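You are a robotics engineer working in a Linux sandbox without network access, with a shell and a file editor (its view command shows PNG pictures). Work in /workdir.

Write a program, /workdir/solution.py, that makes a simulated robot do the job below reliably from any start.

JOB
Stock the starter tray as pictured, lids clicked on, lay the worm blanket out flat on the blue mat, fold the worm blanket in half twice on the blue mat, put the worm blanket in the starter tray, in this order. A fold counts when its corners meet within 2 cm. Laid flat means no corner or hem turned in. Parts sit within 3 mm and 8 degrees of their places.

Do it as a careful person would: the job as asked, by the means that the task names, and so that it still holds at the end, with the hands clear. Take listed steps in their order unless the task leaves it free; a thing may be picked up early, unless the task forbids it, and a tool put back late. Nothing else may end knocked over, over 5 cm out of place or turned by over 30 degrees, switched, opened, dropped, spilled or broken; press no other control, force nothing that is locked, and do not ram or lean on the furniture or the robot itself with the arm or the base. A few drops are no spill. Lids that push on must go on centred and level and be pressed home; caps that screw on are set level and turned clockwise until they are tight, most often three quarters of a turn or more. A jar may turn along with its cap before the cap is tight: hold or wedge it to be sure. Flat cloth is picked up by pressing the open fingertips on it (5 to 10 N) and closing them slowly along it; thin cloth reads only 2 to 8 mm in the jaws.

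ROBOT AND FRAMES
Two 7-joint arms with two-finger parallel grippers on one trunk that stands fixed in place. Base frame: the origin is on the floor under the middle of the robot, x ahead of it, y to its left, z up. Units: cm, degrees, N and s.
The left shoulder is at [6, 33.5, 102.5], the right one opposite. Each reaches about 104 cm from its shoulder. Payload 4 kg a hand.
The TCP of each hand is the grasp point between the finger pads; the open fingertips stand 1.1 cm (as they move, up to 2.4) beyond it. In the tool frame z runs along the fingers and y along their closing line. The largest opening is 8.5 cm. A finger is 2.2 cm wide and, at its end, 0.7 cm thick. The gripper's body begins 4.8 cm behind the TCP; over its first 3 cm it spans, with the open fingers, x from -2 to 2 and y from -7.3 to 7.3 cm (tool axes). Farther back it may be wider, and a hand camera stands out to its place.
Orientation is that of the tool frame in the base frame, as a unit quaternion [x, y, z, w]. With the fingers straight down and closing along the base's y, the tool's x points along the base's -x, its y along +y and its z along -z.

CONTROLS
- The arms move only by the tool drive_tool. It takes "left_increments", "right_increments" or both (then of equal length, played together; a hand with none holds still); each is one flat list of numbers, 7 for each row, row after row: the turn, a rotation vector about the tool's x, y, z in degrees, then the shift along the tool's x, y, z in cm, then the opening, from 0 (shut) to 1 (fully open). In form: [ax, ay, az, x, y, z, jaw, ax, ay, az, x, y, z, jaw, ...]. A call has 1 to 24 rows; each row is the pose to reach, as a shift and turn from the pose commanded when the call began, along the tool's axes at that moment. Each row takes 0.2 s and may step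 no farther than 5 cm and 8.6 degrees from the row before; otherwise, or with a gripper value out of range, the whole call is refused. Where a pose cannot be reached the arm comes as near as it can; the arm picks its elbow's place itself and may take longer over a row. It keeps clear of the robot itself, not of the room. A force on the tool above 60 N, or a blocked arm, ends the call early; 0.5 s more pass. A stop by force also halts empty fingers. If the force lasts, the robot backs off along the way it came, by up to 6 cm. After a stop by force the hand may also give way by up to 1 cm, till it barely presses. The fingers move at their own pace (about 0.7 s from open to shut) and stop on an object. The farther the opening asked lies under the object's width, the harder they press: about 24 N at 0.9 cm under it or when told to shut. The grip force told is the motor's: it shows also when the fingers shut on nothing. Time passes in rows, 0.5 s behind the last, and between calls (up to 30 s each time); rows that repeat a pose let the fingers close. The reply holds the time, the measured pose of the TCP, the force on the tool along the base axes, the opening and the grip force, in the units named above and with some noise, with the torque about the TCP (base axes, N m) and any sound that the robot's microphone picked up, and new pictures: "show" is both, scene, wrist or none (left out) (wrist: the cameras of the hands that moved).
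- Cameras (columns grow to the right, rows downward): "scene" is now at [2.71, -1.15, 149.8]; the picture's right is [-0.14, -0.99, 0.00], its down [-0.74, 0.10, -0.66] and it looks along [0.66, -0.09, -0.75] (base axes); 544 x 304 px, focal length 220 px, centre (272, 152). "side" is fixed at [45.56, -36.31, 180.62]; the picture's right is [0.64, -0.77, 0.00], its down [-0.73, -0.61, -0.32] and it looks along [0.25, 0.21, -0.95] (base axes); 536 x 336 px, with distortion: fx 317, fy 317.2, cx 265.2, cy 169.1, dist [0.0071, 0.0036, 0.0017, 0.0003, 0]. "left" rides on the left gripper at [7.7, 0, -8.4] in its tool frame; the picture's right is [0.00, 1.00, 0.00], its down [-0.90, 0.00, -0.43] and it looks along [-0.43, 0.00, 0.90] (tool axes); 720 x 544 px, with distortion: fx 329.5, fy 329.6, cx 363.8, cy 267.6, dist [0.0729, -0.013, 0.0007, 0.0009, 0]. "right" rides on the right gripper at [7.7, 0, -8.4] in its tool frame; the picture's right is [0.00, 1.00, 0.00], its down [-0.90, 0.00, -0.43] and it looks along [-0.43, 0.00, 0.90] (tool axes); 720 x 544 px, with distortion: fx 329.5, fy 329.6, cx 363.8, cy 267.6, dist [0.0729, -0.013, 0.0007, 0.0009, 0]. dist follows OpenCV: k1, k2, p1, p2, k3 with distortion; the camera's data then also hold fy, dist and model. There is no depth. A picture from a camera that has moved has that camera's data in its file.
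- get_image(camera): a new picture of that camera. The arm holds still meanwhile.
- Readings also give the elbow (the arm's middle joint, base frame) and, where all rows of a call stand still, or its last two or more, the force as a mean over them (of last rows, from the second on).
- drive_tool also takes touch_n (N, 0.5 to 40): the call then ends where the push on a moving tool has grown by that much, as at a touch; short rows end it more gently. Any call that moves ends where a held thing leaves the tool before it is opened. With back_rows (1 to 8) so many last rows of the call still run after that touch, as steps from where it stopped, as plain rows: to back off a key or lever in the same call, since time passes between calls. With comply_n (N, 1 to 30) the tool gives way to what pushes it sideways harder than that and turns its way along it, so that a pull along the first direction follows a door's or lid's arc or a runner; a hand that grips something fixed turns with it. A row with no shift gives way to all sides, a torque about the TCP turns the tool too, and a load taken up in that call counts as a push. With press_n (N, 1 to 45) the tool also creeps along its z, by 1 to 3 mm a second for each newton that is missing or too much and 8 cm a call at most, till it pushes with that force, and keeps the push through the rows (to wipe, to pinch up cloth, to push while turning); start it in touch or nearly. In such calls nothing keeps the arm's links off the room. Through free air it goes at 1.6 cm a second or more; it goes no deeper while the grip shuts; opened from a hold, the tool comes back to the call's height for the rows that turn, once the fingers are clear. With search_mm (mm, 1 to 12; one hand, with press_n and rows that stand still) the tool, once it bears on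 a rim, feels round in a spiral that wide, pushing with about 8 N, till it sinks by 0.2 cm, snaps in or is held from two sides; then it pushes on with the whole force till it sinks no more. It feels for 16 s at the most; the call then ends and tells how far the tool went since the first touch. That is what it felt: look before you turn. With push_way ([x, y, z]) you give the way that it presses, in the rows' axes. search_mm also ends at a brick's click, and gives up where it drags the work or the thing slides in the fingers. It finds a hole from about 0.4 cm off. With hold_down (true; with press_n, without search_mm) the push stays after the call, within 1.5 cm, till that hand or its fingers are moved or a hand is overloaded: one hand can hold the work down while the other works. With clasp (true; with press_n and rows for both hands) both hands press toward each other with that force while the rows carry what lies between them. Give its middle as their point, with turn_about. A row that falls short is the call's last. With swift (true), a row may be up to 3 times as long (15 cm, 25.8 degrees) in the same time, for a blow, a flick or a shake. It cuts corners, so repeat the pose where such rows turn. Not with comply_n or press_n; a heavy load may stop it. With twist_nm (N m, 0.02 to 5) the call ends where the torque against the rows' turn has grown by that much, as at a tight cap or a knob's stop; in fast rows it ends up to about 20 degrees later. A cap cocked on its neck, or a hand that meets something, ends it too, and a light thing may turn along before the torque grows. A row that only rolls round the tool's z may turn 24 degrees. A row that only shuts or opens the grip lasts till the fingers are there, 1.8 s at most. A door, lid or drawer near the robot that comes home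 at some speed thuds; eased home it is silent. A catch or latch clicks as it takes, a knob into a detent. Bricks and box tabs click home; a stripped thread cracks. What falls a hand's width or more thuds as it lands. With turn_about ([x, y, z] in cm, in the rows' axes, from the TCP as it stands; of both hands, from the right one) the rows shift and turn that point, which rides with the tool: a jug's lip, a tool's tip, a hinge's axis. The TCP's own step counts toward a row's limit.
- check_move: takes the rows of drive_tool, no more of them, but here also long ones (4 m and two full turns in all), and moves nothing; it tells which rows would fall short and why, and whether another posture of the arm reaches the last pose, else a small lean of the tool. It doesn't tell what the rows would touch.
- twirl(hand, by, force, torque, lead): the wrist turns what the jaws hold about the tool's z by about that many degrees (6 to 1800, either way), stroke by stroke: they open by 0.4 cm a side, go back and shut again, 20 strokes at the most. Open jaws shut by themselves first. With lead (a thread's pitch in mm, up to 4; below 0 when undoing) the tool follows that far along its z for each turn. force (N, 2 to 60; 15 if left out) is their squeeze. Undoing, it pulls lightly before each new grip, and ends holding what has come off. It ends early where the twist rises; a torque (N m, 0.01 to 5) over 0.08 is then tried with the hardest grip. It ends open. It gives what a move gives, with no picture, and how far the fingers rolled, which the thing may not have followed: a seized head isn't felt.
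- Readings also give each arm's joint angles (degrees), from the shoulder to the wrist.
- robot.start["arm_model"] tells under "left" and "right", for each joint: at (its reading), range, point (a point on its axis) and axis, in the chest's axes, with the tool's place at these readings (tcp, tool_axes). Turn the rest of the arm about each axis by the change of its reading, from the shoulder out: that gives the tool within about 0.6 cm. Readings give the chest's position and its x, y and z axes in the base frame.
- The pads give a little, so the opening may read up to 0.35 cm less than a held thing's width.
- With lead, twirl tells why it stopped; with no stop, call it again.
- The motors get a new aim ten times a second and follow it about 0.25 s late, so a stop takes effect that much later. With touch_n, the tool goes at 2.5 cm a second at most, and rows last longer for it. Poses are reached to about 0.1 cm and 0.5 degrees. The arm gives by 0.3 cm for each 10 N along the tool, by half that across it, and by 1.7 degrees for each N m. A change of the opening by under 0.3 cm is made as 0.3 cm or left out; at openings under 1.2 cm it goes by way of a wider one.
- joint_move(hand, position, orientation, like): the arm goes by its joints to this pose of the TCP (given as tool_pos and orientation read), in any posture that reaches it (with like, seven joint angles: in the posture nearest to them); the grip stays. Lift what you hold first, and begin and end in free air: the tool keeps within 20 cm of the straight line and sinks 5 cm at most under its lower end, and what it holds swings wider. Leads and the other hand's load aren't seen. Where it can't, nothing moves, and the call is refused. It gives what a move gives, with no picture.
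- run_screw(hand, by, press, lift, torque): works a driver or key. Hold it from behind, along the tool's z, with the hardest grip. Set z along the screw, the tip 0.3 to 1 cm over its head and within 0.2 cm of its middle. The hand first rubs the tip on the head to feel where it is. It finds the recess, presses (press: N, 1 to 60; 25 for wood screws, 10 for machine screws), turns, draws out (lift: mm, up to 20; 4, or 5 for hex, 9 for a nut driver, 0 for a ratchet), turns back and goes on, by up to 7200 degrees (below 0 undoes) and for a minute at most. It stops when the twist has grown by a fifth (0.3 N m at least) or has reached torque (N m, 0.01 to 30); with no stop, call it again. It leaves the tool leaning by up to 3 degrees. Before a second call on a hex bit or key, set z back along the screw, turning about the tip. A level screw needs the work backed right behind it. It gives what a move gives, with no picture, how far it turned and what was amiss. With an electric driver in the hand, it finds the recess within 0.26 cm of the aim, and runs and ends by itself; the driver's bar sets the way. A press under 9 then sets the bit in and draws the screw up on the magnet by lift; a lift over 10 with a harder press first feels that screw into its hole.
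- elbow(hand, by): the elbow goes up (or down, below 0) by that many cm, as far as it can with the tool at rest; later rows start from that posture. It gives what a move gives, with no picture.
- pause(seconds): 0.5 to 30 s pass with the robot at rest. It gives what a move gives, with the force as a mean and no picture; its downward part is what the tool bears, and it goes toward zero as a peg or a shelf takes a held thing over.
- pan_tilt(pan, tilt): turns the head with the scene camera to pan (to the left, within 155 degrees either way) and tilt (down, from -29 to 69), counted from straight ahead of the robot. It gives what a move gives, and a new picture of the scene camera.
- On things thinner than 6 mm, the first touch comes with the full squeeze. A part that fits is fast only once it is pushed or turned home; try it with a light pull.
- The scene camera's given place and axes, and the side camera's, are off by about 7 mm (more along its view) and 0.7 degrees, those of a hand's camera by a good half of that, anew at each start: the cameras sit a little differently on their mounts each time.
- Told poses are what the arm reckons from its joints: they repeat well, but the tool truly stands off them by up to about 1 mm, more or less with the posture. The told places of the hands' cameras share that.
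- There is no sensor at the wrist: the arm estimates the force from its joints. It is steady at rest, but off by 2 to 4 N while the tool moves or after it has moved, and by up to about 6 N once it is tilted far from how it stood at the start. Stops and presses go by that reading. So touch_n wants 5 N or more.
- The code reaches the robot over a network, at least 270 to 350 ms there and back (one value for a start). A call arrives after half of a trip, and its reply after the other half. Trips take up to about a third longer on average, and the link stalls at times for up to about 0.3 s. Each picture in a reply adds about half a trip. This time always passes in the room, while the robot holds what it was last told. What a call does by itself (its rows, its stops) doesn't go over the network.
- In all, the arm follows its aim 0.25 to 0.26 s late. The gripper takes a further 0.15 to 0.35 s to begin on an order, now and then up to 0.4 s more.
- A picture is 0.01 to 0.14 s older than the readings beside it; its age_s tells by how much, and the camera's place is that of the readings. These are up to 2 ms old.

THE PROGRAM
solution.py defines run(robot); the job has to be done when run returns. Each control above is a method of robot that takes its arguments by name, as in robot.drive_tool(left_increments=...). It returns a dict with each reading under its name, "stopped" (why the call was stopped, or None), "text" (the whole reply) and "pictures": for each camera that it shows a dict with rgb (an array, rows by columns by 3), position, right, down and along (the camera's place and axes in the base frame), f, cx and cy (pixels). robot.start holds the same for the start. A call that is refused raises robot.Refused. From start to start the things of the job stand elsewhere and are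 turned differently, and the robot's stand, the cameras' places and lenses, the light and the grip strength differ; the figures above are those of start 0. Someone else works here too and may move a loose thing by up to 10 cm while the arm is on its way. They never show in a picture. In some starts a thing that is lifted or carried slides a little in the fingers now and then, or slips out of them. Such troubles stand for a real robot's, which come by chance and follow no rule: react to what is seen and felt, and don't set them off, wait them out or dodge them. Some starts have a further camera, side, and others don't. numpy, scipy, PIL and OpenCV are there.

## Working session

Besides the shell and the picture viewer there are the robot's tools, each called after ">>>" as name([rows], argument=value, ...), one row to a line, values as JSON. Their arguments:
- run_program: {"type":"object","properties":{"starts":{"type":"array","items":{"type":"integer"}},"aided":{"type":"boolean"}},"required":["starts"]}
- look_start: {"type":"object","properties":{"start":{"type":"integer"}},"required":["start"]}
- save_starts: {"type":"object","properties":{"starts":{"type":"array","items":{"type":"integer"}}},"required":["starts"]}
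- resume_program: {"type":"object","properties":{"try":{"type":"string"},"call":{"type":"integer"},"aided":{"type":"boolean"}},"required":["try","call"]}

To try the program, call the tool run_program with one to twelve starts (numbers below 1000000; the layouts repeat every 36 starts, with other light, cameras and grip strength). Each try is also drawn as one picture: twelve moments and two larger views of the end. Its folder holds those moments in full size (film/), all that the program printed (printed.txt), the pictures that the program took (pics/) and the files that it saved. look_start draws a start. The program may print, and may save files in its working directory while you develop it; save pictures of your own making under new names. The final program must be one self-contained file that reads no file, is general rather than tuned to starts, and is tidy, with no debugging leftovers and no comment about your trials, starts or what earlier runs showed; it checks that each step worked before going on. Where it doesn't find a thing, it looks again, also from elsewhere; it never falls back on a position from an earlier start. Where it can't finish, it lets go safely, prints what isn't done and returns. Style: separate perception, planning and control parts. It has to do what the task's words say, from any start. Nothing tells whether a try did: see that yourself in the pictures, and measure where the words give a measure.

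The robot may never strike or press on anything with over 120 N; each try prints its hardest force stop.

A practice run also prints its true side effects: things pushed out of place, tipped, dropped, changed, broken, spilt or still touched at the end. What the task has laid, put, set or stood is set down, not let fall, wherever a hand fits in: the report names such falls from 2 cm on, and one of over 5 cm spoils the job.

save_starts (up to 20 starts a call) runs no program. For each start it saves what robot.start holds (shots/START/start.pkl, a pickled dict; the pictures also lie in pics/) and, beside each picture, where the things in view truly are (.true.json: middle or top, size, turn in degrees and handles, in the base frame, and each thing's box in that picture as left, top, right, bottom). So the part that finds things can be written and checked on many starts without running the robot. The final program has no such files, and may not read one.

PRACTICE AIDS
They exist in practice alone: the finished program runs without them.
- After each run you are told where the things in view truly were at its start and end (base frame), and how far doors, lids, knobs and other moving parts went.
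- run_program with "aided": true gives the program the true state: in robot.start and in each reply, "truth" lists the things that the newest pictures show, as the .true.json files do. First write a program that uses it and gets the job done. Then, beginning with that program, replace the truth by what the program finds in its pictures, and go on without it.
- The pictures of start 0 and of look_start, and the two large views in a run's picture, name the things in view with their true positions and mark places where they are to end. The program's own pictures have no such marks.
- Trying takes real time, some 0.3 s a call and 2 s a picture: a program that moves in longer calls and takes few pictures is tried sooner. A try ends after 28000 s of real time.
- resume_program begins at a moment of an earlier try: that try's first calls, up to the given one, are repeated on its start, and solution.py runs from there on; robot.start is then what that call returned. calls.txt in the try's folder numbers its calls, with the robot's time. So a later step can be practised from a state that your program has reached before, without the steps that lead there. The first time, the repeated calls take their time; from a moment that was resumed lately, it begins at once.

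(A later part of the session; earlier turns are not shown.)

```bash
cd /workdir; cat src/70_blanket.py src/90_run.py
```

```text
# ======================================================================== the job: the blanket

PRESS = 9               # of the fingertips on the blanket
HOVER = 4.0             # height of the toes for a close look


class ClothHands:
    """Looking at the blanket, taking it and laying it down."""

    MAT_AREA = (45, 100, -25, 45)
    SURVEYS = {"left": (((63, 11, 109), 0, 15), ((56, 11, 116), 0, 25)),
               "right": (((62, 3, 106), 20, 20), ((56, 0, 114), 20, 28))}

    def __init__(self, arms, stocker):
        self.arms = arms
        self.stocker = stocker
        self.mat = None
        self.misses = []

    @property
    def finder(self):
        return BlanketFinder(self.mat, self.stocker.rings)

    @property
    def site(self):
        stocker = self.stocker
        return Site(self.mat, posts(stocker.rings, stocker.table) + stocker.seated_parts(), self.misses)

    def view_from(self, hand, tcp, yaw, pitch):
        self.arms.go(hand, tcp, hand_axes(yaw, pitch), FULL_OPEN)
        return self.arms.look(hand)

    def find_mat(self):
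        """Find the mat with the right camera, and by its border the seat of the left one."""
        views = {}
        for hand in reversed(HANDS):
            self.arms.rest(OTHER[hand])
            views[hand] = [self.view_from(hand, *spot) for spot in self.SURVEYS[hand]]
        for view in views["right"] + views["left"]:
            mat = find_mat(view, self.stocker.table + MAT_THICK, self.MAT_AREA)
            seated = mat and seat_on_mat(mat, views["right"], views["left"])
            if seated:
                self.mat, self.arms.mount["left"] = seated
                return
        raise Trouble("the blue mat was not found")

    def survey(self):
        """The outline on the mat, or None."""
        self.arms.rest("right")
        for spot in self.SURVEYS["left"]:
            outline = self.finder.outline(self.view_from("left", *spot))
            if outline:
                return outline
        return None

    def survey_bay(self):
        """The outline in the tray, or None."""
        self.arms.rest("left")
        middle, along, inward = tray_frame(self.stocker.rings)
        over = xyz(middle + 16 * inward - 7 * along, self.mat.z + 26)
        return self.finder.packet(self.view_from("right", over, 0, 15))

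    def approach(self, pinches):
        return {hand: [pinch.pose(self.mat.z + up) for up in (14, HOVER)] for hand, pinch in pinches.items()}

    def aim(self, pinches):
        """Hover over the places and correct each by a close look."""
        arms = self.arms
        arms.move(self.approach(pinches))
        for hand, pinch in pinches.items():
            if dist(arms.tcp(hand), pinch.pose(self.mat.z + HOVER)[0]) > 2:
                self.missed(pinch, "a place on the blanket is out of reach")
            if pinch.kind != "middle":
                sideways = [np.sign(pinch.aside) * square(pinch.inward)] * (pinch.kind == "corner")
                find = {"tip": self.finder.tip, "edge": self.finder.edge, "corner": self.finder.corner}[pinch.kind]
                place = find(arms.look(hand, close=True), pinch.place, pinch.inward, *sideways)
                if place is None:
                    self.missed(pinch, "the blanket is not where it was seen")
                pinch.place = place

    def missed(self, pinch, why):
        self.misses.append(pinch.place)
        raise Trouble(why)

    def touch_down(self, pinches):
        self.arms.move({hand: [pinch.pose(self.mat.z + up) for up in (2.5, 0.7)] for hand, pinch in pinches.items()},
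                       step=1.2, touch_n=10)
        self.arms.press_down(pinches, PRESS, 8)

    def close_on(self, pinches):
        """Close the fingers, which stand on the blanket, and lift it a little."""
        shifts = {hand: pinch.shift * pinch.inward for hand, pinch in pinches.items()}
        attempt(lambda: self.arms.slide(shifts, PRESS, jaw=0, least_rows=8, hold=3), 2)
        self.arms.rise(pinches, 0.9, hold=3)
        for hand, pinch in pinches.items():
            if not self.holds(hand):
                self.missed(pinch, "the fingers did not catch the blanket")
        self.misses.clear()

    def take(self, pinches):
        self.aim(pinches)
        self.touch_down(pinches)
        self.close_on(pinches)

    def holds(self, hand):
        return self.arms.jaw[hand] < 1 and self.arms.width(hand) > 0.08

    def check_held(self, hands):
        if not all(self.holds(hand) for hand in hands):
            raise Trouble("the blanket slipped out of the fingers")

    def let_go(self, hands, away=(0, 0)):
        self.arms.shift({hand: xyz(away, 0.6) for hand in hands}, jaw=3.4, least_rows=5, hold=1)
        self.arms.rise(hands, 11, step=2.5)

    def unpinch(self, hands):
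        """Open the fingers while they press on the blanket, which draws out the ridge between them."""
        self.arms.press_down(hands, PRESS - 1, 7)
        self.arms.press_down(hands, PRESS - 2, 8, jaw=4.6)
        self.arms.rise(hands, 11, step=2.5)

    def stroke(self, strokes):
        arms = self.arms
        arms.rest(*(hand for hand in HANDS if hand not in strokes))
        arms.move({hand: [toe_pose(hand, xyz(stroke.place, self.mat.z + up), radial(hand, stroke.place), 15, 0)
                          for up in (13, 3.2, 1.5)] for hand, stroke in strokes.items()}, hold=1)
        arms.press_down(strokes, PRESS - 1, 8)
        arms.slide({hand: stroke.shift for hand, stroke in strokes.items()}, PRESS - 2, step=0.45, hold=1)
        arms.move({hand: [(arms.tcp(hand) + up * UP, None, None) for up in (1.5, 11)] for hand in strokes}, step=3)

    def nearer_hand(self, place):
        return "left" if self.mat.local(place)[1] > -4 else "right"

    def held_bar(self):
        return Bar.between({hand: self.arms.toe(hand) for hand in HANDS})

    def held_yaws(self):
        return {hand: self.arms.yaw(hand) - self.held_bar().angle for hand in HANDS}

    def tauten(self, middle, longest, pitches=(LEAN, LEAN)):
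        """Lift the blanket to middle and move the hands apart till it is taut between them."""
        held, yaws = self.held_bar(), self.held_yaws()
        slack = Bar(middle, self.mat.angle + 90, min(held.span, longest - 3))
        self.arms.move(bar_paths([held, slack], yaws, pitches), step=3, hold=2)
        apart = {hand: xyz(SIDE[hand] * way(slack.angle), 0) for hand in HANDS}
        if self.arms.shift({hand: (longest - slack.span) / 2 * apart[hand] for hand in HANDS}, step=0.35, touch_n=6):
            self.arms.shift({hand: -0.3 * apart[hand] for hand in HANDS})
        self.check_held(HANDS)

    def lay(self, laying):
        yaws = self.held_yaws()
        lifting = [self.held_bar()] + laying.lifting + laying.lowering[:1]
        self.arms.move(bar_paths(lifting, yaws, laying.pitches), step=1.35 * laying.step, hold=4)
        self.check_held(HANDS)
        self.arms.move(bar_paths(laying.lowering, yaws, laying.pitches), step=laying.step)

    def bring_low(self, hands):
        """Bring what hangs in these hands down over the mat, each hand on its own side."""
        arms, z = self.arms, self.mat.z
        places = {hand: self.mat.at(-8, 10 * SIDE[hand] - 1) for hand in hands}
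        high = max(z + 10, *(arms.toe(hand)[2] for hand in hands))
        arms.move({hand: [toe_pose(hand, xyz(place, up), -SIDE[hand] * 45, 25) for up in (high, z + 2.5)]
                   for hand, place in places.items()}, step=3.5)

    def back_off(self):
        """After trouble: lay down what still hangs in the fingers, and take the hands away."""
        arms = self.arms
        for hand in HANDS:
            if not self.holds(hand) or arms.toe(hand)[2] < self.mat.z + 4:
                arms.grip([hand], max(arms.jaw[hand], 3.8), least_rows=3)
        holding = [hand for hand in HANDS if self.holds(hand)]
        for hand in HANDS:
            if hand not in holding:
                arms.go(hand, xyz(arms.tcp(hand), max(arms.tcp(hand)[2], self.mat.z + 15)), step=3)
                arms.rest(hand)
        if holding:
            self.bring_low(holding)
            self.let_go(holding)
            arms.rest(*holding)


class Folder(ClothHands):
    """Lays the blanket out, folds it and packs it."""

    STEPS = ("laying the blanket out flat", "the first fold", "the second fold", "putting the blanket in the tray")

    def __init__(self, arms, stocker):
        super().__init__(arms, stocker)
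        self.done = 0           # steps that hold so far
        self.openings = 0       # in all
        self.spreads = 0        # since the last opening
        self.doubled = False    # the blanket lies as an opening has left it
        self.body = 0           # as the blanket was last spread
        self.strokes = 0        # since then
        self.slacks = []        # before each wipe in the present series
        self.effort = 0         # smoothing strokes in all

    # ---- laying out

    def show_tail(self, hand):
        """Let the blanket hang from one hand and trail over the mat.

        Returns its lowest point, and about how far that is from the fingers along the cloth.
        """
        arms, free = self.arms, OTHER[hand]
        for height in (28, 14):
            arms.rest(free)
            lifting, drawing = plan_strip(hand, self.mat, height)
            arms.move({hand: [(arms.tcp(hand) + 12 * UP, None, None)] + lifting}, step=4, hold=2)
            self.check_held([hand])
            arms.move(drawing, step=2.5)
            strip = self.finder.outline(arms.look(free))
            if strip:
                tail = strip.outermost(self.mat.angle + 90 * SIDE[free])
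                trail = SIDE[hand] * (arms.toe(hand)[1] - tail.place[1])
                if trail > 14:
                    return tail, height + trail - 7
        raise Trouble("the blanket's lowest point was not found")

    def take_tail(self, hand):
        """Take the lowest point of what hangs from the other hand. Returns how far the two holds are apart."""
        def step():
            tail, length = self.show_tail(OTHER[hand])
            pinch = plan_tail_pinch(hand, tail, self.site)
            if pinch is None:
                raise Trouble("the blanket's lowest point lies too near other things")
            self.take({hand: pinch})
            return length

        def recover():
            self.let_go([hand])
            self.check_held([OTHER[hand]])

        return attempt(step, 2, recover)

    def take_diagonal(self, pinch):
        """Pass the blanket from hand to hand by its lowest point, till it is taut between opposite corners."""
        hand = pinch.hand
        self.arms.rest(OTHER[hand])
        self.take({hand: pinch})
        for needed in (39.3, 39.3, 38.5, 37):
            if self.take_tail(OTHER[hand]) > needed - 2:
                self.tauten(xyz(self.mat.at(-6, -3), self.mat.z + 22), 40.5)
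                if self.held_bar().span > needed:
                    return
            self.bring_low(HANDS)
            self.let_go([hand])
            hand = OTHER[hand]
        raise Trouble("two opposite corners were not found")

    def open_up(self, pinch):
        """Hang the blanket by its diagonal and lay it down doubled, which shows the other two corners."""
        self.openings += 1
        self.spreads, self.doubled, self.body, self.effort = 0, False, 0, 0
        if pinch is None:
            raise Trouble("the blanket lies where the fingers cannot take it")
        self.take_diagonal(pinch)
        self.lay(plan_doubling(self.mat, self.held_bar()))
        self.let_go(HANDS)
        self.doubled = True

    def spread(self, pinches, body):
        """Lift the blanket by a long hem and lay it out."""
        self.spreads += 1
        self.take(pinches)
        self.doubled, self.body, self.strokes, self.slacks = False, body, 0, []
        pitches = [pinches[hand].pitch for hand in HANDS]
        self.tauten(xyz(self.mat.at(-2, -1), self.mat.z + 18), LONG - 1.5, pitches)
        self.lay(plan_spreading(self.mat, self.held_bar(), body, pitches))
        self.unpinch(HANDS)

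    def smooth(self, sheet, tolerance):
        """Wipe the slack out of the blanket while that helps; then mend what is turned in."""
        slack = sheet.slack(FLAT) + 30 * max(0.985 - sheet.outline.cover, 0)
        place, dent = max(sheet.notches(), key=lambda notch: np.linalg.norm(notch[1]))
        dented = np.linalg.norm(dent) > 0.8 * tolerance
        stalled = len(self.slacks) > 1 and slack > self.slacks[-2] - 0.4
        self.strokes, self.effort = self.strokes + 1, self.effort + 1
        if self.slacks and dented and (stalled or slack < tolerance):
            self.slacks = []
            self.stroke({self.nearer_hand(place): plan_unrolling(sheet.outline, place, dent)})
        elif stalled:
            self.slacks, self.body = [], -self.body
            self.stroke(plan_gathering(sheet, -self.body))
        else:
            self.slacks.append(slack)
            self.stroke(plan_wipe(sheet, self.mat))

    def on_mat(self, sheet):
        return abs(sheet.angle) < 15 and self.mat.margin(sheet.places).min() > 0

    def choose_hem(self, outline):
        """The best way to take a long hem that the arms can reach, or None."""
        hems = outline.outer_hems() if outline.cover > np.interp(self.spreads, (1, 4, 6), (0.6, 0.8, 0.97)) else []
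        if self.doubled and self.spreads < 2 and not hems:
            hems = outline.upper_hems()
        plans = plan_hems(hems, outline, self.site, self.body)[:3]
        return next((plan for plan in plans if self.arms.can_move(self.approach(plan[0]))), None)

    def lay_flat(self):
        """Open the blanket up, spread it and smooth it, each as often as it takes."""
        while self.openings < 12:
            outline = self.survey()
            if outline is None:
                self.open_up(self.pinch_in_tray())
                continue
            sheet, tolerance = Sheet(outline), np.interp(self.effort, (6, 24), (0.75, 1.4))
            misfit = sheet.misfit(FLAT)
            if misfit < tolerance and outline.cover > 1 - 0.03 * tolerance and self.on_mat(sheet):
                return
            if self.body and self.strokes < 10 and misfit < (3.5 if self.spreads < 2 else 6.5):
                self.smooth(sheet, tolerance)
                continue
            hem = self.choose_hem(outline) if self.spreads < 8 else None
            if hem:
                self.spread(*hem)
            elif min(sheet.misfit(HALVED), sheet.misfit(QUARTERED)) < 3.5 and not self.doubled:
                self.open_up(plan_unfolding_pinch("left", sheet, self.site))
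            else:
                self.open_up(plan_first_pinch(outline, self.site, self.openings % 3 < 2))
        raise Trouble("the blanket would not lie flat")

    def pinch_in_tray(self):
        outline = self.survey_bay()
        if outline is None:
            raise Trouble("the blanket was not found")
        return plan_unfolding_pinch("right", Sheet(outline), self.site)

    # ---- folding and packing

    def expect(self, outline, size, slack):
        """The blanket as the steps so far should have left it; otherwise they have to be done again."""
        if outline is None or Sheet(outline).misfit(size) > slack:
            self.begin_anew("the blanket does not lie as it should")
        return Sheet(outline)

    def begin_anew(self, why):
        self.done, self.body = 0, 0
        raise Trouble(why)

    def dress(self, survey, size, tolerance):
        """Draw the upper layer of a fold onto the lower one till their corners meet. Returns the sheet."""
        for strokes in range(7):
            sheet = self.expect(survey(), size, 4.5)
            gap, stroke = plan_dressing(sheet, size)
            if gap < np.interp(strokes, (2, 6), (tolerance, 1.7)):
                return self.expect(sheet.outline, size, 2.5)
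            self.stroke({self.nearer_hand(stroke.place): stroke})
        self.begin_anew("the corners of the fold would not meet")

    def fold_across(self):
        """Lift the blanket by its middle line, so that the halves hang together, and lay it down."""
        pinches = plan_first_fold(self.expect(self.survey(), FLAT, 1.8))
        self.arms.go("left", xyz(self.mat.at(0.5, 4.5), self.mat.z + 28), hand_axes(0, 28))
        self.take(pinches)
        laying = plan_first_laying(self.mat, self.held_bar())
        self.lay(laying)
        self.let_go(HANDS, -1.2 * laying.back)

    def take_both_hems(self, pinch):
        """Draw the upper hem back, rock the fingertips onto the lower layer and pinch that; it bears the upper."""
        arms, hand = self.arms, pinch.hand
        self.aim({hand: pinch})
        self.touch_down({hand: pinch})
        arms.slide({hand: 1.7 * pinch.inward}, PRESS - 2, step=0.35)
        lower = self.finder.edge(arms.look(hand, close=True), pinch.place + pinch.inward, pinch.inward)
        footing = 1.0 if lower is None else (arms.toe(hand)[:2] - lower) @ pinch.inward
        if footing < 0.6:
            arms.slide({hand: min(0.9 - footing, 1.4) * pinch.inward}, PRESS - 2, step=0.35)
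        toe = arms.toe(hand) + 2 * TOE[0] * -arms.axes(hand)[2, 0] * UP
        arms.move({hand: [toe_pose(hand, toe, pinch.yaw, pitch) for pitch in (0, 12, 24)]}, least_rows=3,
                  press_n=PRESS, push_way=(arms.axes(hand).T @ -UP).tolist())
        self.close_on({hand: pinch})
        arms.rise([hand], 1.3, hold=1)
        if self.finder.breadth(arms.look(hand, close=True), pinch.place, pinch.inward) > SHORT - 0.5:
            arms.rise([hand], -1.8)
            self.unpinch([hand])
            raise Trouble("the lower layer was not caught")

    def fold_again(self):
        """The same for the folded blanket, the other way across."""
        pinches = plan_second_fold(self.dress(self.survey, HALVED, 0.7))
        self.take_both_hems(pinches["left"])
        self.take({"right": pinches["right"]})
        laying = plan_second_laying(self.mat, self.held_bar())
        self.lay(laying)
        self.let_go(HANDS, -1.2 * laying.back)

    def pack(self):
        self.arms.rest("left")
        self.stocker.follow_tray()
        self.take(plan_packet_pinches(self.dress(self.survey, QUARTERED, 1.1)))
        laying = plan_packing(self.stocker.rings, self.held_bar())
        self.lay(laying)
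        self.let_go(HANDS, -0.8 * laying.back)
        self.dress(self.survey_bay, QUARTERED, 1.2)

    def work(self):
        def remaining_steps():
            for step in (self.lay_flat, self.fold_across, self.fold_again, self.pack)[self.done:]:
                step()
                self.done += 1

        attempt(self.find_mat, 2)
        attempt(remaining_steps, 14, lambda: attempt(self.back_off, 3))

# ======================================================================== the whole job


def run(robot):
    arms = Arms(robot)
    stocker = Stocker(arms)
    folder = Folder(arms, stocker)
    try:
        for hand in HANDS:
            arms.unwind(hand)
        stocker.stock()
        folder.work()
        arms.rest(*HANDS)
    except Trouble:
        missing = [f"the {colour} {shape.name}" for colour in KIT for shape in KIT[colour][stocker.filled[colour]:]]
        print("not done:", ", ".join(missing + list(Folder.STEPS[folder.done:])))
    else:
        print("done")
```

```bash
cd /workdir; cat src/50_control.py; cat src/60_stock.py
```

```text
# ======================================================================== control

MOST_ROWS = 24          # in one call


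class Trouble(Exception):
    """A step did not go as planned; it may be tried again."""


def rows_between(starts, goals, step, least_rows, most_turn=7.5):
    """Evenly spaced rows, each with a pose for every hand, from starts up to goals."""
    shifts = {hand: np.subtract(goals[hand][0], starts[hand][0]) for hand in goals}
    spins = {hand: Rotation.from_matrix(starts[hand][1].T @ goals[hand][1]).as_rotvec(degrees=True) for hand in goals}
    count = int(np.ceil(max(least_rows, *(np.linalg.norm(shift) / step for shift in shifts.values()),
                            *(np.linalg.norm(spin) / most_turn for spin in spins.values()))))
    return [{hand: (p + t * shifts[hand], axes @ Rotation.from_rotvec(t * spins[hand], degrees=True).as_matrix(),
                    jaw + t * (goals[hand][2] - jaw)) for hand, (p, axes, jaw) in starts.items()}
            for t in np.arange(1, count + 1) / count]


class Arms:
    """Straight-line moves and pictures. A pose is (TCP, tool axes, opening in cm); None keeps a value."""

    def __init__(self, robot):
        self.robot = robot
        self.state = robot.start
        self.jaw = {hand: min(FULL_OPEN, self.width(hand)) for hand in HANDS}
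        self.mount = {hand: np.zeros(6) for hand in HANDS}
        self.cast = {}
        self.snaps = 0

    def tcp(self, hand):
        return np.array(self.state[hand + "_tool_pos"], float)

    def axes(self, hand):
        return Rotation.from_quat(self.state[hand + "_orientation"]).as_matrix()

    def toe(self, hand):
        return self.tcp(hand) + self.axes(hand) @ TOE

    def yaw(self, hand):
        return heading(self.axes(hand)[:, 1]) + 90

    def width(self, hand):
        return self.state[hand + "_gripper_width"]

    def look(self, hand, close=False):
        """A close look may show nothing white, so it takes the colour cast of the camera's first picture."""
        picture = self.robot.get_image(camera=hand)["pictures"][hand]
        view = View(picture, self.mount[hand], self.cast.get(hand) if close else None)
        self.cast.setdefault(hand, view.cast)
        return view

    def unwind(self, hand):
        """Go to the resting pose by the joints, into the posture that all other moves start from."""
        orientation = Rotation.from_matrix(hand_axes(0, 15)).as_quat()
        self.state = self.robot.joint_move(hand=hand, position=list(REST[hand]), orientation=orientation.tolist(),
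                                           like=REST_JOINTS)

    def rest(self, *hands):
        away = [hand for hand in hands if dist(self.tcp(hand), REST[hand]) > 0.5 or self.jaw[hand] < FULL_OPEN]
        if away:
            self.move({hand: [(REST[hand], hand_axes(0, 15), FULL_OPEN)] for hand in away})

    def go(self, hand, tcp=None, axes=None, jaw=None, **options):
        return self.move({hand: [(tcp, axes, jaw)]}, **options)

    def move(self, paths, step=4.5, least_rows=1, hold=0, **options):
        """Take each hand through its poses, all in step. Returns why a guarded move stopped, or None."""
        rows = [self._poses(paths)]
        for goals in zip(*paths.values()):
            goals = {hand: [old if new is None else new for old, new in zip(rows[-1][hand], goal)]
                     for hand, goal in zip(paths, goals)}
            rows += rows_between(rows[-1], goals, step, least_rows)
        rows = rows[1:] + rows[-1:] * hold
        while rows:
            rows = rows_between(self._poses(paths), rows[0], 4.9, 1, 8.4) + rows[1:]
            stopped = self._drive(rows[:MOST_ROWS], options)
            if stopped:
                return stopped
            rows = rows[MOST_ROWS:]
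        return None

    def can_move(self, paths):
        """Whether the hands would reach all these poses."""
        rows = [dict(zip(paths, poses)) for poses in zip(*paths.values())]
        try:
            return "fall short" not in self.robot.check_move(**self._increments(rows))["text"]
        except self.robot.Refused:
            return False

    def grip(self, hands, jaw, **options):
        return self.move({hand: [(None, None, jaw)] for hand in hands}, **options)

    def shift(self, shifts, jaw=None, **options):
        return self.move({hand: [(self.tcp(hand) + shift, None, jaw)] for hand, shift in shifts.items()}, **options)

    def rise(self, hands, by, **options):
        return self.shift({hand: by * UP for hand in hands}, **options)

    def slide(self, shifts, force, jaw=None, **options):
        """Push straight down with that force, whatever the lean of the hands, while they shift over the surface."""
        down = unit(sum(self.axes(hand).T @ -UP for hand in shifts))
        return self.shift({hand: xyz(shift, 0) for hand, shift in shifts.items()}, jaw,
                          press_n=force, push_way=down.tolist(), **options)

    def press_down(self, hands, force, rows, **options):
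        return self.slide({hand: (0, 0) for hand in hands}, force, least_rows=rows, **options)

    def _poses(self, hands):
        return {hand: (self.tcp(hand), self.axes(hand), self.jaw[hand]) for hand in hands}

    def _increments(self, rows):
        return {hand + "_increments": [
            float(v) for p, axes, jaw in (row[hand] for row in rows)
            for v in (*Rotation.from_matrix(self.axes(hand).T @ axes).as_rotvec(degrees=True),
                      *(self.axes(hand).T @ (p - self.tcp(hand))), np.clip(jaw / FULL_OPEN, 0, 1))]
            for hand in rows[0]}

    def _drive(self, rows, options):
        try:
            self.state = self.robot.drive_tool(**self._increments(rows), **options)
        except self.robot.Refused as refusal:
            raise Trouble(f"a move was refused: {refusal}") from refusal
        self.jaw.update({hand: pose[2] for hand, pose in rows[-1].items()})
        self.snaps += "heard: snap" in self.state["text"]
        stopped = self.state["stopped"]
        if stopped and any(word in stopped for word in ("left the tool", "passed its limit", "blocked")):
            raise Trouble(stopped.split(";")[0])
        return stopped

# ======================================================================== the job: stocking the tray

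TABLE_NEAR = 74.0                   # about; the true height is measured
WORK_AREA = (49, 92, -52, 30)       # x0, x1, y0, y1 of the table top within the right hand's reach


def attempt(step, tries, recover=lambda: None):
    """Run a step until it goes through without trouble."""
    for left in reversed(range(tries)):
        try:
            return step()
        except Trouble as trouble:
            print("trouble:", trouble)
            recover()
            if not left:
                raise


class Stocker:
    """Puts the containers in their rings and the lids on them, with the right hand."""

    TRAY_VIEWS = (((66, -28, 104), 0, 20), ((66, -40, 100), 0, 25), ((66, -10, 104), 20, 25))
    CONTAINER_VIEWS = (((68, -28, 97), 0, 0), ((65, -38, 98), -30, 0), ((64, -8, 98), 30, 8),
                       ((46, -25, 100), 0, 28), ((50, -2, 100), 30, 30), ((62, -30, 104), 0, 40))
    LID_VIEWS = (((56, -28, 100), 0, 20), ((58, -6, 102), 20, 25), ((70, -30, 102), 0, 25)) + CONTAINER_VIEWS

    def __init__(self, arms):
        self.arms = arms
        self.table = TABLE_NEAR
        self.rings = {}
        self.filled = {colour: 0 for colour in KIT}     # parts in place at each ring
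        self.tried = set()

    def view_from(self, tcp, yaw, pitch, jaw=None):
        self.arms.go("right", tcp, hand_axes(yaw, pitch), jaw)
        return self.arms.look("right")

    def find_tray(self):
        """Find the rings, and by them the table's height and the seat of the right camera."""
        for spot in self.TRAY_VIEWS:
            views = [self.view_from(*spot, FULL_OPEN)]
            rings = find_rings(views[0], self.table + TRAY_FLOOR, WORK_AREA)
            if rings is None:
                continue
            middle = np.mean(list(rings.values()), axis=0)
            for shift, yaw, pitch in (((-2, 1, 15), 0, 20), ((-5, -4, 15), 55, 20), ((-5, 5, 15), -55, 25), ((-5, 3, 19), 0, 42)):
                views.append(self.view_from(middle + shift, yaw, pitch))
            seated = seat_camera(views, rings)
            if seated:
                self.arms.mount["right"], self.rings = seated
                self.table = self.rings["red"][2] - TRAY_FLOOR
                return
        raise Trouble("the tray's rings were not found")

    def follow_tray(self):
        """Find the tray again, by its rings and by what stands in them."""
        for spot in self.TRAY_VIEWS:
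            view, seen = self.view_from(*spot, FULL_OPEN), {}
            for colour, ring in self.rings.items():
                level = self.filled[colour] - 1
                shape, up = (KIT[colour][level], seat_height(colour, level)) if level >= 0 else (RING, 0)
                foot, score = sweep(view, shape, colour, ring[2] + up, np.repeat(ring[:2], 2) + [-11, 11, -11, 11])
                if score > 0.15:
                    seen[colour] = foot - up * UP
            rings = refit(self.rings, seen)
            if rings:
                self.rings = rings
                return
        raise Trouble("the tray was not found again")

    def seated_parts(self):
        return [(ring, 2.0, KIT[colour][0].height + 0.6) for colour, ring in self.rings.items() if self.filled[colour]]

    def find_parts(self, colour, level):
        """Foot of the wanted loose part, and the other loose parts of its kind as obstacles."""
        loose = [c for c in KIT if self.filled[c] == level]
        found = {}
        for count, spot in enumerate(self.LID_VIEWS if level else self.CONTAINER_VIEWS):
            view = self.view_from(*spot, FULL_OPEN)
            for c in loose:
                foot, score = sweep(view, KIT[c][level], c, self.table, WORK_AREA)
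                if score > max((0.33, 0.5)[level], found.get(c, (None, 0))[1]):
                    found[c] = foot, score
            if colour in found and (len(found) == len(loose) or count >= 3):
                others = [(found[c][0], KIT[c][level].radius, KIT[c][level].height) for c in found if c != colour]
                return found[colour][0], others
        raise Trouble(f"the {colour} {KIT[colour][level].name} was not found")

    def take(self, colour, level):
        """Grip the part. Returns the grip, the part's foot and the obstacles about it."""
        arms, shape = self.arms, KIT[colour][level]
        foot, others = self.find_parts(colour, level)
        obstacles = others + self.seated_parts() + posts(self.rings, self.table)
        grip = plan_grip(shape, foot, self.rings[colour], obstacles)
        hover = grip.tcp(foot) + max(shape.height - grip.offset[2] + 4.0, 4.0) * UP
        arms.move({"right": [(xyz(hover, self.table + 16), grip.axes, grip.opening), (hover, None, None)]})
        foot, seen = pin_down(arms.look("right"), shape, foot)
        if seen < 0.45:
            raise Trouble(f"the {colour} {shape.name} is no longer where it was seen")
        arms.go("right", xyz(grip.tcp(foot), hover[2]))
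        if arms.go("right", grip.tcp(foot), step=0.5, touch_n=8):
            if arms.tcp("right")[2] > grip.tcp(foot)[2] + 0.5:
                raise Trouble("the fingers met something on their way down")
            arms.rise(["right"], 0.5)
        arms.go("right", jaw=2 * shape.radius - 1.1, hold=2)
        self.check_held(shape)
        held, seen = pin_down(arms.look("right"), shape, foot, 0.4)
        return grip, held if seen > 0.35 else foot, obstacles

    def holds(self, shape):
        return abs(self.arms.width("right") - 2 * shape.radius + 0.1) < 0.4

    def check_held(self, shape):
        if not self.holds(shape):
            raise Trouble(f"the {shape.name} is not in the fingers")

    def sight_seat(self, view, colour, level):
        """Foot of the empty ring, or of the container in it; the tray may have shifted."""
        shape = (RING, KIT[colour][0])[level]
        guess = self.rings[colour]
        if not level:
            guess, score = best_of(lambda p: match(view, RING, colour, p), box(guess, (2, 2, 0), 0.15))
        foot, seen = pin_down(view, shape, guess, (0.2, 1.0)[level])
        if seen < 0.45 or (not level and score < 0.3):
            return None
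        self.rings = {c: ring + foot - self.rings[colour] for c, ring in self.rings.items()}
        return foot

    def bring(self, colour, level):
        """Bring one part to its place and leave it there; failing that, set it back."""
        arms, shape = self.arms, KIT[colour][level]
        grip, foot, obstacles = self.take(colour, level)
        in_hand = arms.axes("right").T @ (foot - arms.tcp("right"))
        upright = turn(UP, -grip.yaw) @ arms.axes("right")
        seat_up, rim_up = seat_height(colour, level), (RING.height, LID_DEPTH)[level]
        seat = self.rings[colour] + seat_up * UP
        high = carry_height(foot, seat + [-4, 0, 0], obstacles + [(seat, 2.0, rim_up + 1)])
        try:
            for _ in range(4):
                arms.rise(["right"], high - (arms.tcp("right") + arms.axes("right") @ in_hand)[2], step=2.5)
                arms.go("right", xyz(self.rings[colour] + [-4, 0, 0], high) - upright @ in_hand, upright, step=2.5)
                self.check_held(shape)
                view = arms.look("right")
                base = self.sight_seat(view, colour, level)
                held = sag(view, shape, arms.tcp("right") + arms.axes("right") @ in_hand)
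                in_hand = arms.axes("right").T @ (held - arms.tcp("right"))
                if base is not None and self.seat_part(base + seat_up * UP - upright @ in_hand, rim_up, level):
                    return self.let_go(shape)
            raise Trouble(f"the {colour} {shape.name} would not go home")
        except Trouble:
            if self.holds(shape):
                self.set_back(grip, foot, high, in_hand)
            raise

    def seat_part(self, home, rim_up, level):
        """Lower the held part till the TCP is at home; a lid is also pressed on. Tells whether it got there."""
        arms, snaps = self.arms, self.arms.snaps

        def short():
            return arms.tcp("right")[2] - home[2]

        arms.move({"right": [(xyz(home, arms.tcp("right")[2]), None, None), (home + (rim_up + 0.7) * UP, None, None)]},
                  step=2.5, hold=1)
        arms.go("right", home - 0.7 * UP, step=0.4, touch_n=7)
        if short() > 0.45:
            arms.press_down(["right"], 8, 4)
        if short() > 0.55:
            arms.press_down(["right"], 10, 3, search_mm=4)
        if level and short() < 0.7:
            arms.press_down(["right"], 24, 6)
            arms.press_down(["right"], 2, 6)
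        return short() < 0.55 or arms.snaps > snaps

    def let_go(self, shape):
        self.arms.go("right", jaw=2 * shape.radius + 1.0, hold=2)
        self.arms.rise(["right"], 7, step=2)

    def set_back(self, grip, foot, high, in_hand):
        """Put the held part down where it came from."""
        arms = self.arms
        down = foot - grip.axes @ in_hand
        over = down + (high - foot[2]) * UP
        arms.move({"right": [(xyz(arms.tcp("right"), over[2]), None, None), (over, grip.axes, None),
                             (down + 1.5 * UP, None, None)]}, step=2.5)
        arms.go("right", down - 0.3 * UP, step=0.4, touch_n=6)
        arms.go("right", jaw=grip.opening, hold=2)

    def seen_in_place(self, colour, level):
        """Look from the side whether the part stands at its place."""
        shape, place = KIT[colour][level], self.rings[colour] + seat_height(colour, level) * UP
        height = max(place[2] + shape.height + 5.5, self.table + 13)
        for shift, yaw in (((-4, 9), -20), ((-12, 3), 0)):
            view = self.view_from(xyz(place[:2] + shift, height), yaw, 25, FULL_OPEN)
            foot, seen = pin_down(view, shape, place)
            if seen > 0.4 and dist(foot, place) < 0.9 and paint_score(view, shape, colour, foot) > 0.25:
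                self.rings[colour] = xyz(foot, self.rings[colour][2])
                return True
        return False

    def click_lid(self, colour):
        """Push a lid that lies on its container home with the shut fingertips."""
        arms, snaps = self.arms, self.arms.snaps
        top = self.rings[colour] + (seat_height(colour, 1) + KIT[colour][1].height) * UP
        arms.move({"right": [toe_pose("right", top + up * UP, 0, 10, 0) for up in (7, 1.2)]}, step=2.5, hold=2)
        arms.press_down(["right"], 32, 12)
        arms.press_down(["right"], 4, 6)
        proud = arms.toe("right")[2] - top[2]
        arms.rise(["right"], 6)
        if arms.snaps == snaps and proud > 0.15:
            raise Trouble(f"the {colour} lid did not click on")

    def install(self, colour, level):
        snaps, tried = self.arms.snaps, (colour, level) in self.tried
        self.tried.add((colour, level))
        if tried:
            self.follow_tray()
        if not (tried and self.seen_in_place(colour, level)):
            self.bring(colour, level)
            if not self.seen_in_place(colour, level):
                raise Trouble(f"the {colour} {KIT[colour][level].name} is not seen in its place")
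        if level and self.arms.snaps == snaps:
            self.click_lid(colour)
        self.filled[colour] = level + 1

    def back_off(self):
        """After trouble: open the fingers and lift the hand clear."""
        self.arms.go("right", jaw=max(self.arms.jaw["right"], self.arms.width("right") + 1.0), hold=2)
        self.arms.go("right", xyz(self.arms.tcp("right"), max(self.arms.tcp("right")[2], self.table + 16)), step=3)

    def stock(self):
        attempt(self.find_tray, 2, self.back_off)
        for level in (0, 1):
            for colour in sorted(KIT, key=lambda c: -self.rings[c][0]):
                attempt(lambda: self.install(colour, level), 6, self.back_off)
```

```bash
cd /workdir; cat dev/trace.py; cat dev/build.sh; cat exp/v25.py; cat exp/all.py; cat tools/seq.py; cat tools/common.py; cat /tmp/ed.py
```

```text
# ---------------- DEV TRACE
import builtins,sys,pickle,time as _time
np.set_printoptions(precision=2,suppress=True,linewidth=220)
_L=open('log.txt','w')
def log(*a): builtins.print(*a,file=_L,flush=True)
print=log
def _who():
    f=sys._getframe(2); o=[]
    while f and len(o)<3:
        n=f.f_code.co_name
        if n not in('_drive','move','go','look','<lambda>','attempt','rise','view_from','press_down','grip','call','shift','slide','wrapped','step','remaining_steps','<dictcomp>','<listcomp>'): o.append(f'{n}:{f.f_lineno}' if not o else n)
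        if n=='run': break
        f=f.f_back
    return '<'.join(o)
LIMIT=4600
_run=run
def truth(rep,name='worm blanket'):
    for t in rep.get('truth',[]):
        if t['name']==name: return t
class Trace:
    def __init__(s,r): s.r=r; s.start=r.start; s.Refused=r.Refused; s.n=0; s.t0=_time.time(); s.last=r.start; s.arms=None; s.truth=r.start
    def __getattr__(s,name):
        def call(**kw):
            if _time.time()-s.t0>LIMIT: raise SystemError('out of time')
            s.n+=1; rep=getattr(s.r,name)(**kw); who=_who()
            if name=='check_move':
                log(f'{s.n} CHECK {who}',rep['text'][:200].replace('\n',' / ')); return rep
            if rep.get('truth'): s.truth=rep
            b=truth(rep); bs=''
            if b and (b['own_corners'],b['lies_open'])!=s.__dict__.get('b'): s.b=(b['own_corners'],b['lies_open']); bs=f" | B {b['own_corners']} open {b['lies_open']} top {b['top_z']}"
            if name=='get_image':
                log(f'{s.n} PIC {who} {kw["camera"]}'+bs)
                pickle.dump(dict(who=who,cam=kw['camera'],truth=rep.get('truth'),mount=s.arms and s.arms.mount),open('meta%03d.pkl'%s.n,'wb'))
                return rep
            s.last=rep; hs=[h for h in HANDS if h+'_increments' in kw or kw.get('hand')==h]
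            o=' '.join(f"{h[0]}{np.array(rep[h+'_tool_pos'])} F{np.round(rep[h+'_wrist_force']).astype(int)} w{rep[h+'_gripper_width']} g{rep[h+'_grip_force']:.0f}" for h in hs)
            opt={k:v for k,v in kw.items() if k in('touch_n','press_n','search_mm','swift')}
            extra=[l for l in rep['text'].split('\n') if not l.startswith(('t:','left_','right_','chest','head','stopped','left joints','right joints'))]
            log(f"{s.n} t{rep['t']:.0f}/{_time.time()-s.t0:.0f} {who} {opt or ''} {o}",('STOP '+rep['stopped'][:110].split(';')[0]) if rep['stopped'] else '',('TEXT '+' / '.join(extra)[:260]) if extra else '',bs)
            if name=='drive_tool' and not rep['stopped'] and 'press_n' not in kw:
                for h in hs:
                    R=Rotation.from_quat(s.prev[h+'_orientation']).as_matrix() if 'prev' in s.__dict__ else None
                    if R is not None:
                        e=dist(np.array(s.prev[h+'_tool_pos'])+R@kw[h+'_increments'][-4:-1],rep[h+'_tool_pos'])
                        if e>0.7: log('   SHORT',h,round(e,1),rep[h+'_joint angles'])
            s.prev=rep
            return rep
        return call
def which(robot):
    K=[(52.85,12.69),(44.82,10.34),(51.49,17.3),(43.72,14.29),(43.27,15.67),(53.64,8.77),(44.62,11.04),(50.53,20.01),(53.75,8.04),(45.02,9.46),(43.84,13.92),(52.65,13.62)]
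    return int(np.argmin(np.linalg.norm(np.array(K)-robot.start['left_tool_pos'][:2],axis=1)))
def note(arms,tag):
    b=truth(arms.robot.truth)
    if not b: return log('TRUE',tag,'none')
    c=np.array(b['own_corners']); e=[dist(c[i],c[j]) for i,j in((0,1),(1,2),(2,3),(3,0),(0,2),(1,3))]
    log('TRUE',tag,b['own_corners'],'open',b['lies_open'],'top',b['top_z'],'dist',np.round(e,1).tolist())
    return c
def begin(robot):
    t=Trace(robot); a=Arms(t); t.arms=a; return a

def watch(cls,name,before=None,after=None):
    f=getattr(cls,name)
    def wrapped(s,*a,**k):
        if before: before(s,*a,**k)
        r=f(s,*a,**k)
        if after: after(s,r,*a,**k)
        return r
    setattr(cls,name,wrapped)
def _desc(o):
    if o is None: return 'none'
    sh=Sheet(o); r=lambda x:np.round(x,1).tolist(); b=truth(_R[0].truth) if _R else None; t=''
    if b and o.cover>0.7:
        c=np.array(b['own_corners']); c=c[dist(c[:,None,:2],sh.frame).argmin(0)]; t=f" true {r(dist(c[:,:2],sh.frame))} tin {r(o.depth(c[:,:2]))} z {r(c[:,2]-74.3)}"
    return f"cover {o.cover:.3f} len {r(sh.lengths())} skew {np.ptp(dist(sh.frame[:2],sh.frame[2:])):.1f} gap {r([np.linalg.norm(n[1]) for n in sh.notches()])} mis {r([sh.misfit(z) for z in (FLAT,HALVED,QUARTERED)])} at {r(o.centre)} {sh.angle:.0f}"+t
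_R=[]
def _p(p): return f"{p.hand[0]} {p.kind} {np.round(p.place,1)} in {heading(p.inward):.0f} d{p.depth} yaw {wrap(p.yaw):.0f} op{p.opening}"
def _t(s): return f"t{s.arms.state['t']:.0f}"
def _toes(s): return ' '.join(f"{h[0]}{np.round(s.arms.toe(h),1)} w{s.arms.width(h)}" for h in HANDS)
watch(Arms,'__init__',after=lambda s,r,robot:(setattr(robot,'arms',s),_R.append(robot)))
watch(Stocker,'stock',after=lambda s,r:log('@ STOCKED',_t(s),s.filled))
watch(ClothHands,'find_mat',after=lambda s,r:log('@ MAT',s.mat,s.arms.mount,s.stocker.rings,s.stocker.table))
for _n in('survey','survey_bay'): watch(ClothHands,_n,after=lambda s,r,n=_n:(note(s.arms,n),log('@ SEEN',_t(s),_desc(r))))
watch(ClothHands,'aim',before=lambda s,P:log('@ aim',' | '.join(map(_p,P.values()))))
watch(ClothHands,'close_on',before=lambda s,P:log('@ close',' | '.join(str(np.round(p.place,1)) for p in P.values())),after=lambda s,r,P:(log('@ held',_toes(s)),note(s.arms,'pinched')))
watch(ClothHands,'tauten',after=lambda s,r,*a:log('@ taut %.1f'%s.held_bar().span,_toes(s),[np.round(s.arms.state[h+'_wrist_force']) for h in HANDS]))
watch(ClothHands,'lay',after=lambda s,r,*a:(note(s.arms,'laid'),log('@ laid',_toes(s))))
watch(Folder,'show_tail',after=lambda s,r,h:(log('@ TAIL',h,np.round(r[0].place,1),'flaw %.1f length %.1f'%(r[0].flaw,r[1]),_toes(s)),note(s.arms,'tail')))
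for _n in('open_up','spread','fold_across','fold_again','pack','back_off'): watch(Folder,_n,before=lambda s,*a,n=_n:log('@',n.upper(),_t(s),'call',s.arms.robot.n,*((a[1],) if n=='spread' else ())))
_kind=['']
def _named(n):
    f=globals()[n]
    def g(*a):
        r=f(*a); _kind[0]=n[5:]
        if n=='plan_unrolling': _kind[0]+='_over' if a[0].shadowed(a[1]) else '_under'
        if n=='plan_dressing': log('@ gap %.2f'%r[0],np.round(r[1].shift,1))
        return r
    globals()[n]=g
for _n in('plan_wipe','plan_unrolling','plan_gathering','plan_dressing'): _named(_n)
watch(ClothHands,'stroke',before=lambda s,S:log('@ STROKE',_t(s),'call',s.arms.robot.n,_kind[0],' '.join(f'{h[0]}{np.round(k.place,1)}by{np.round(k.shift,1)}' for h,k in S.items())))
watch(Outline,'setback',after=lambda s,r,*a:log('@ setback %.1f (%.0f/%.1f)'%(r,1000*s.dbg[0],1000*s.dbg[1])))
watch(Outline,'upper_hems',after=lambda s,r,*a:log('@ upper',[(np.round(a.place).tolist(),np.round(b.place).tolist(),round(300/d)) for a,b,d in r]))
watch(BlanketFinder,'edge',after=lambda s,r,v,p,i:log('@ edge',np.round(p,2),'->',r))
watch(Folder,'__init__',after=lambda s,r,a,st:setattr(a.robot,'folder',s))
watch(BlanketFinder,'breadth',after=lambda s,r,*a:log('@ breadth %.1f'%r))

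def run(robot):
    import traceback
    try: main(robot)
    except Exception: log(traceback.format_exc()); builtins.print('CRASH',traceback.format_exc().strip().split('\n')[-1])
#!/bin/bash
# dev build: all source parts, the trace, and an experiment
cd /workdir; cat src/*.py dev/trace.py "$@" > solution.py; python -c "import ast;ast.parse(open('solution.py').read())"
import random
def main(robot):
    global corner_pinches
    rng=random.Random(int(100*robot.start["left_tool_pos"][0])); V={}
    stock=Stocker.stock
    def tolerant(s):
        try: stock(s)
        except Trouble as e: log('@ STOCK GAVE UP',e,s.filled)
    Stocker.stock=tolerant
    plain=corner_pinches
    def varied(hand,corner,clean=False):
        P=plain(hand,corner,clean)
        if clean:
            P[0]={'N1':P[0],'N0':replace(P[0],depth=0.4,pitch=0,opening=5.4,shift=1.3),'N2':replace(P[0],depth=1.6,pitch=20,opening=4.2)}[V['near']]
            P[1]=replace(P[1],depth=V['far'])
        return P
    corner_pinches=varied
    choose,spread,unpinch,close_on=Folder.choose_hem,Folder.spread,Folder.unpinch,Folder.close_on
    def choose_hem(s,o):
        V.update(near=rng.choice(['N1','N1','N2','N0']),far=rng.choice([1.9,1.6]),rel=rng.choice(['R1','R1','R0']),first=rng.choice(['free','free','held']))
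        return choose(s,o)
    def spread2(s,P,body):
        log('@ VAR',V); s.unpinch=(lambda h:unpinch(s,h)) if V['rel']=='R1' else s.let_go
        try: spread(s,P,body)
        finally: del s.unpinch
        if V['first']=='held': s.wipes=[-w for w in s.wipes]
    def close2(s,P):
        if sys._getframe(1).f_code.co_name=='take_both_hems': s.arms.look('left',True); log('@ rocked',_toes(s))
        close_on(s,P)
    Folder.choose_hem,Folder.spread,Folder.close_on=choose_hem,spread2,close2
    t=Trace(robot); _run(t); note(t.arms,'END')
    while t.folder.done==4 and 'mock' not in __import__('os').getcwd():
        t.folder.done=t.folder.openings=0; t.folder.work(); log('done'); note(t.arms,'END')
def main(robot):
    stock=Stocker.stock
    def tolerant(s):
        try: stock(s)
        except Trouble as e: log('@ STOCK GAVE UP',e,s.filled)
    Stocker.stock=tolerant
    t=Trace(robot); _run(t); note(t.arms,'END')
import sys,re
run=sys.argv[1]
for s in sys.argv[2].split(','):
    out=[]
    for l in open(f'/workdir/runs/{run}_start{s}/log.txt'):
        if l.startswith('TRUE survey'):
            m=re.search(r'open ([\d.]+)',l); out.append(m.group(1)[1:] if m.group(1)[0]=='0' else '1.0')
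        elif l.startswith('@ TAIL'):
            m=re.search(r'length ([\d.]+)',l); out.append('t%d'%float(m.group(1)))
        elif l.startswith('@ taut'):
            out.append('T'+l.split()[2][:2])
        elif re.match(r'@ (OPEN_UP|SPREAD|WIPE|FOLD_ACROSS|FOLD_AGAIN|PACK|STOCKED)',l):
            w=l.split(); out.append('|'+w[1][:6]+('(%s,c%s)'%(w[2],w[4]) if w[1]!='STOCKED' else w[2]))
        elif l.startswith('trouble') and out:
            out.append('!'+l[9:].strip().replace('the blanket','B').replace(' ','_')[:24])
    print(s,' '.join(out)); print()
import sys; sys.argv=['x']
exec(open('/workdir/tools/show.py').read().split("if __name__")[0])
from numpy import array
def scene(run,s):
    l=[x for x in open(f'/workdir/runs/{run}_start{s}/log.txt').read().replace('\n       ',' ').split('\n') if x.startswith('@ MAT')][0]
    l=l.replace('np.float64','')
    mat=eval(re.search(r'Mat\(.*?z=[^)]*\)+',l).group(0)); rings=eval(re.search(r"\} (\{.*\})",l).group(1))
    return mat,rings
def view(m): return View(picture(m['file']),m['mount'].get(m['cam']))
def sub(f,a,b,n=1):
    f='/workdir/'+f; s=open(f).read(); assert s.count(a)>=1,(f,a); open(f,'w').write(s.replace(a,b,n))
def between(f,a,b,new):
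    f='/workdir/'+f; s=open(f).read(); i=s.index(a); j=s.index(b,i) if b else len(s); open(f,'w').write(s[:i]+new+s[j:])
C='src/30_cloth.py';P='src/45_plan_cloth.py';B='src/70_blanket.py';K='src/50_control.py';S='src/60_stock.py'
```

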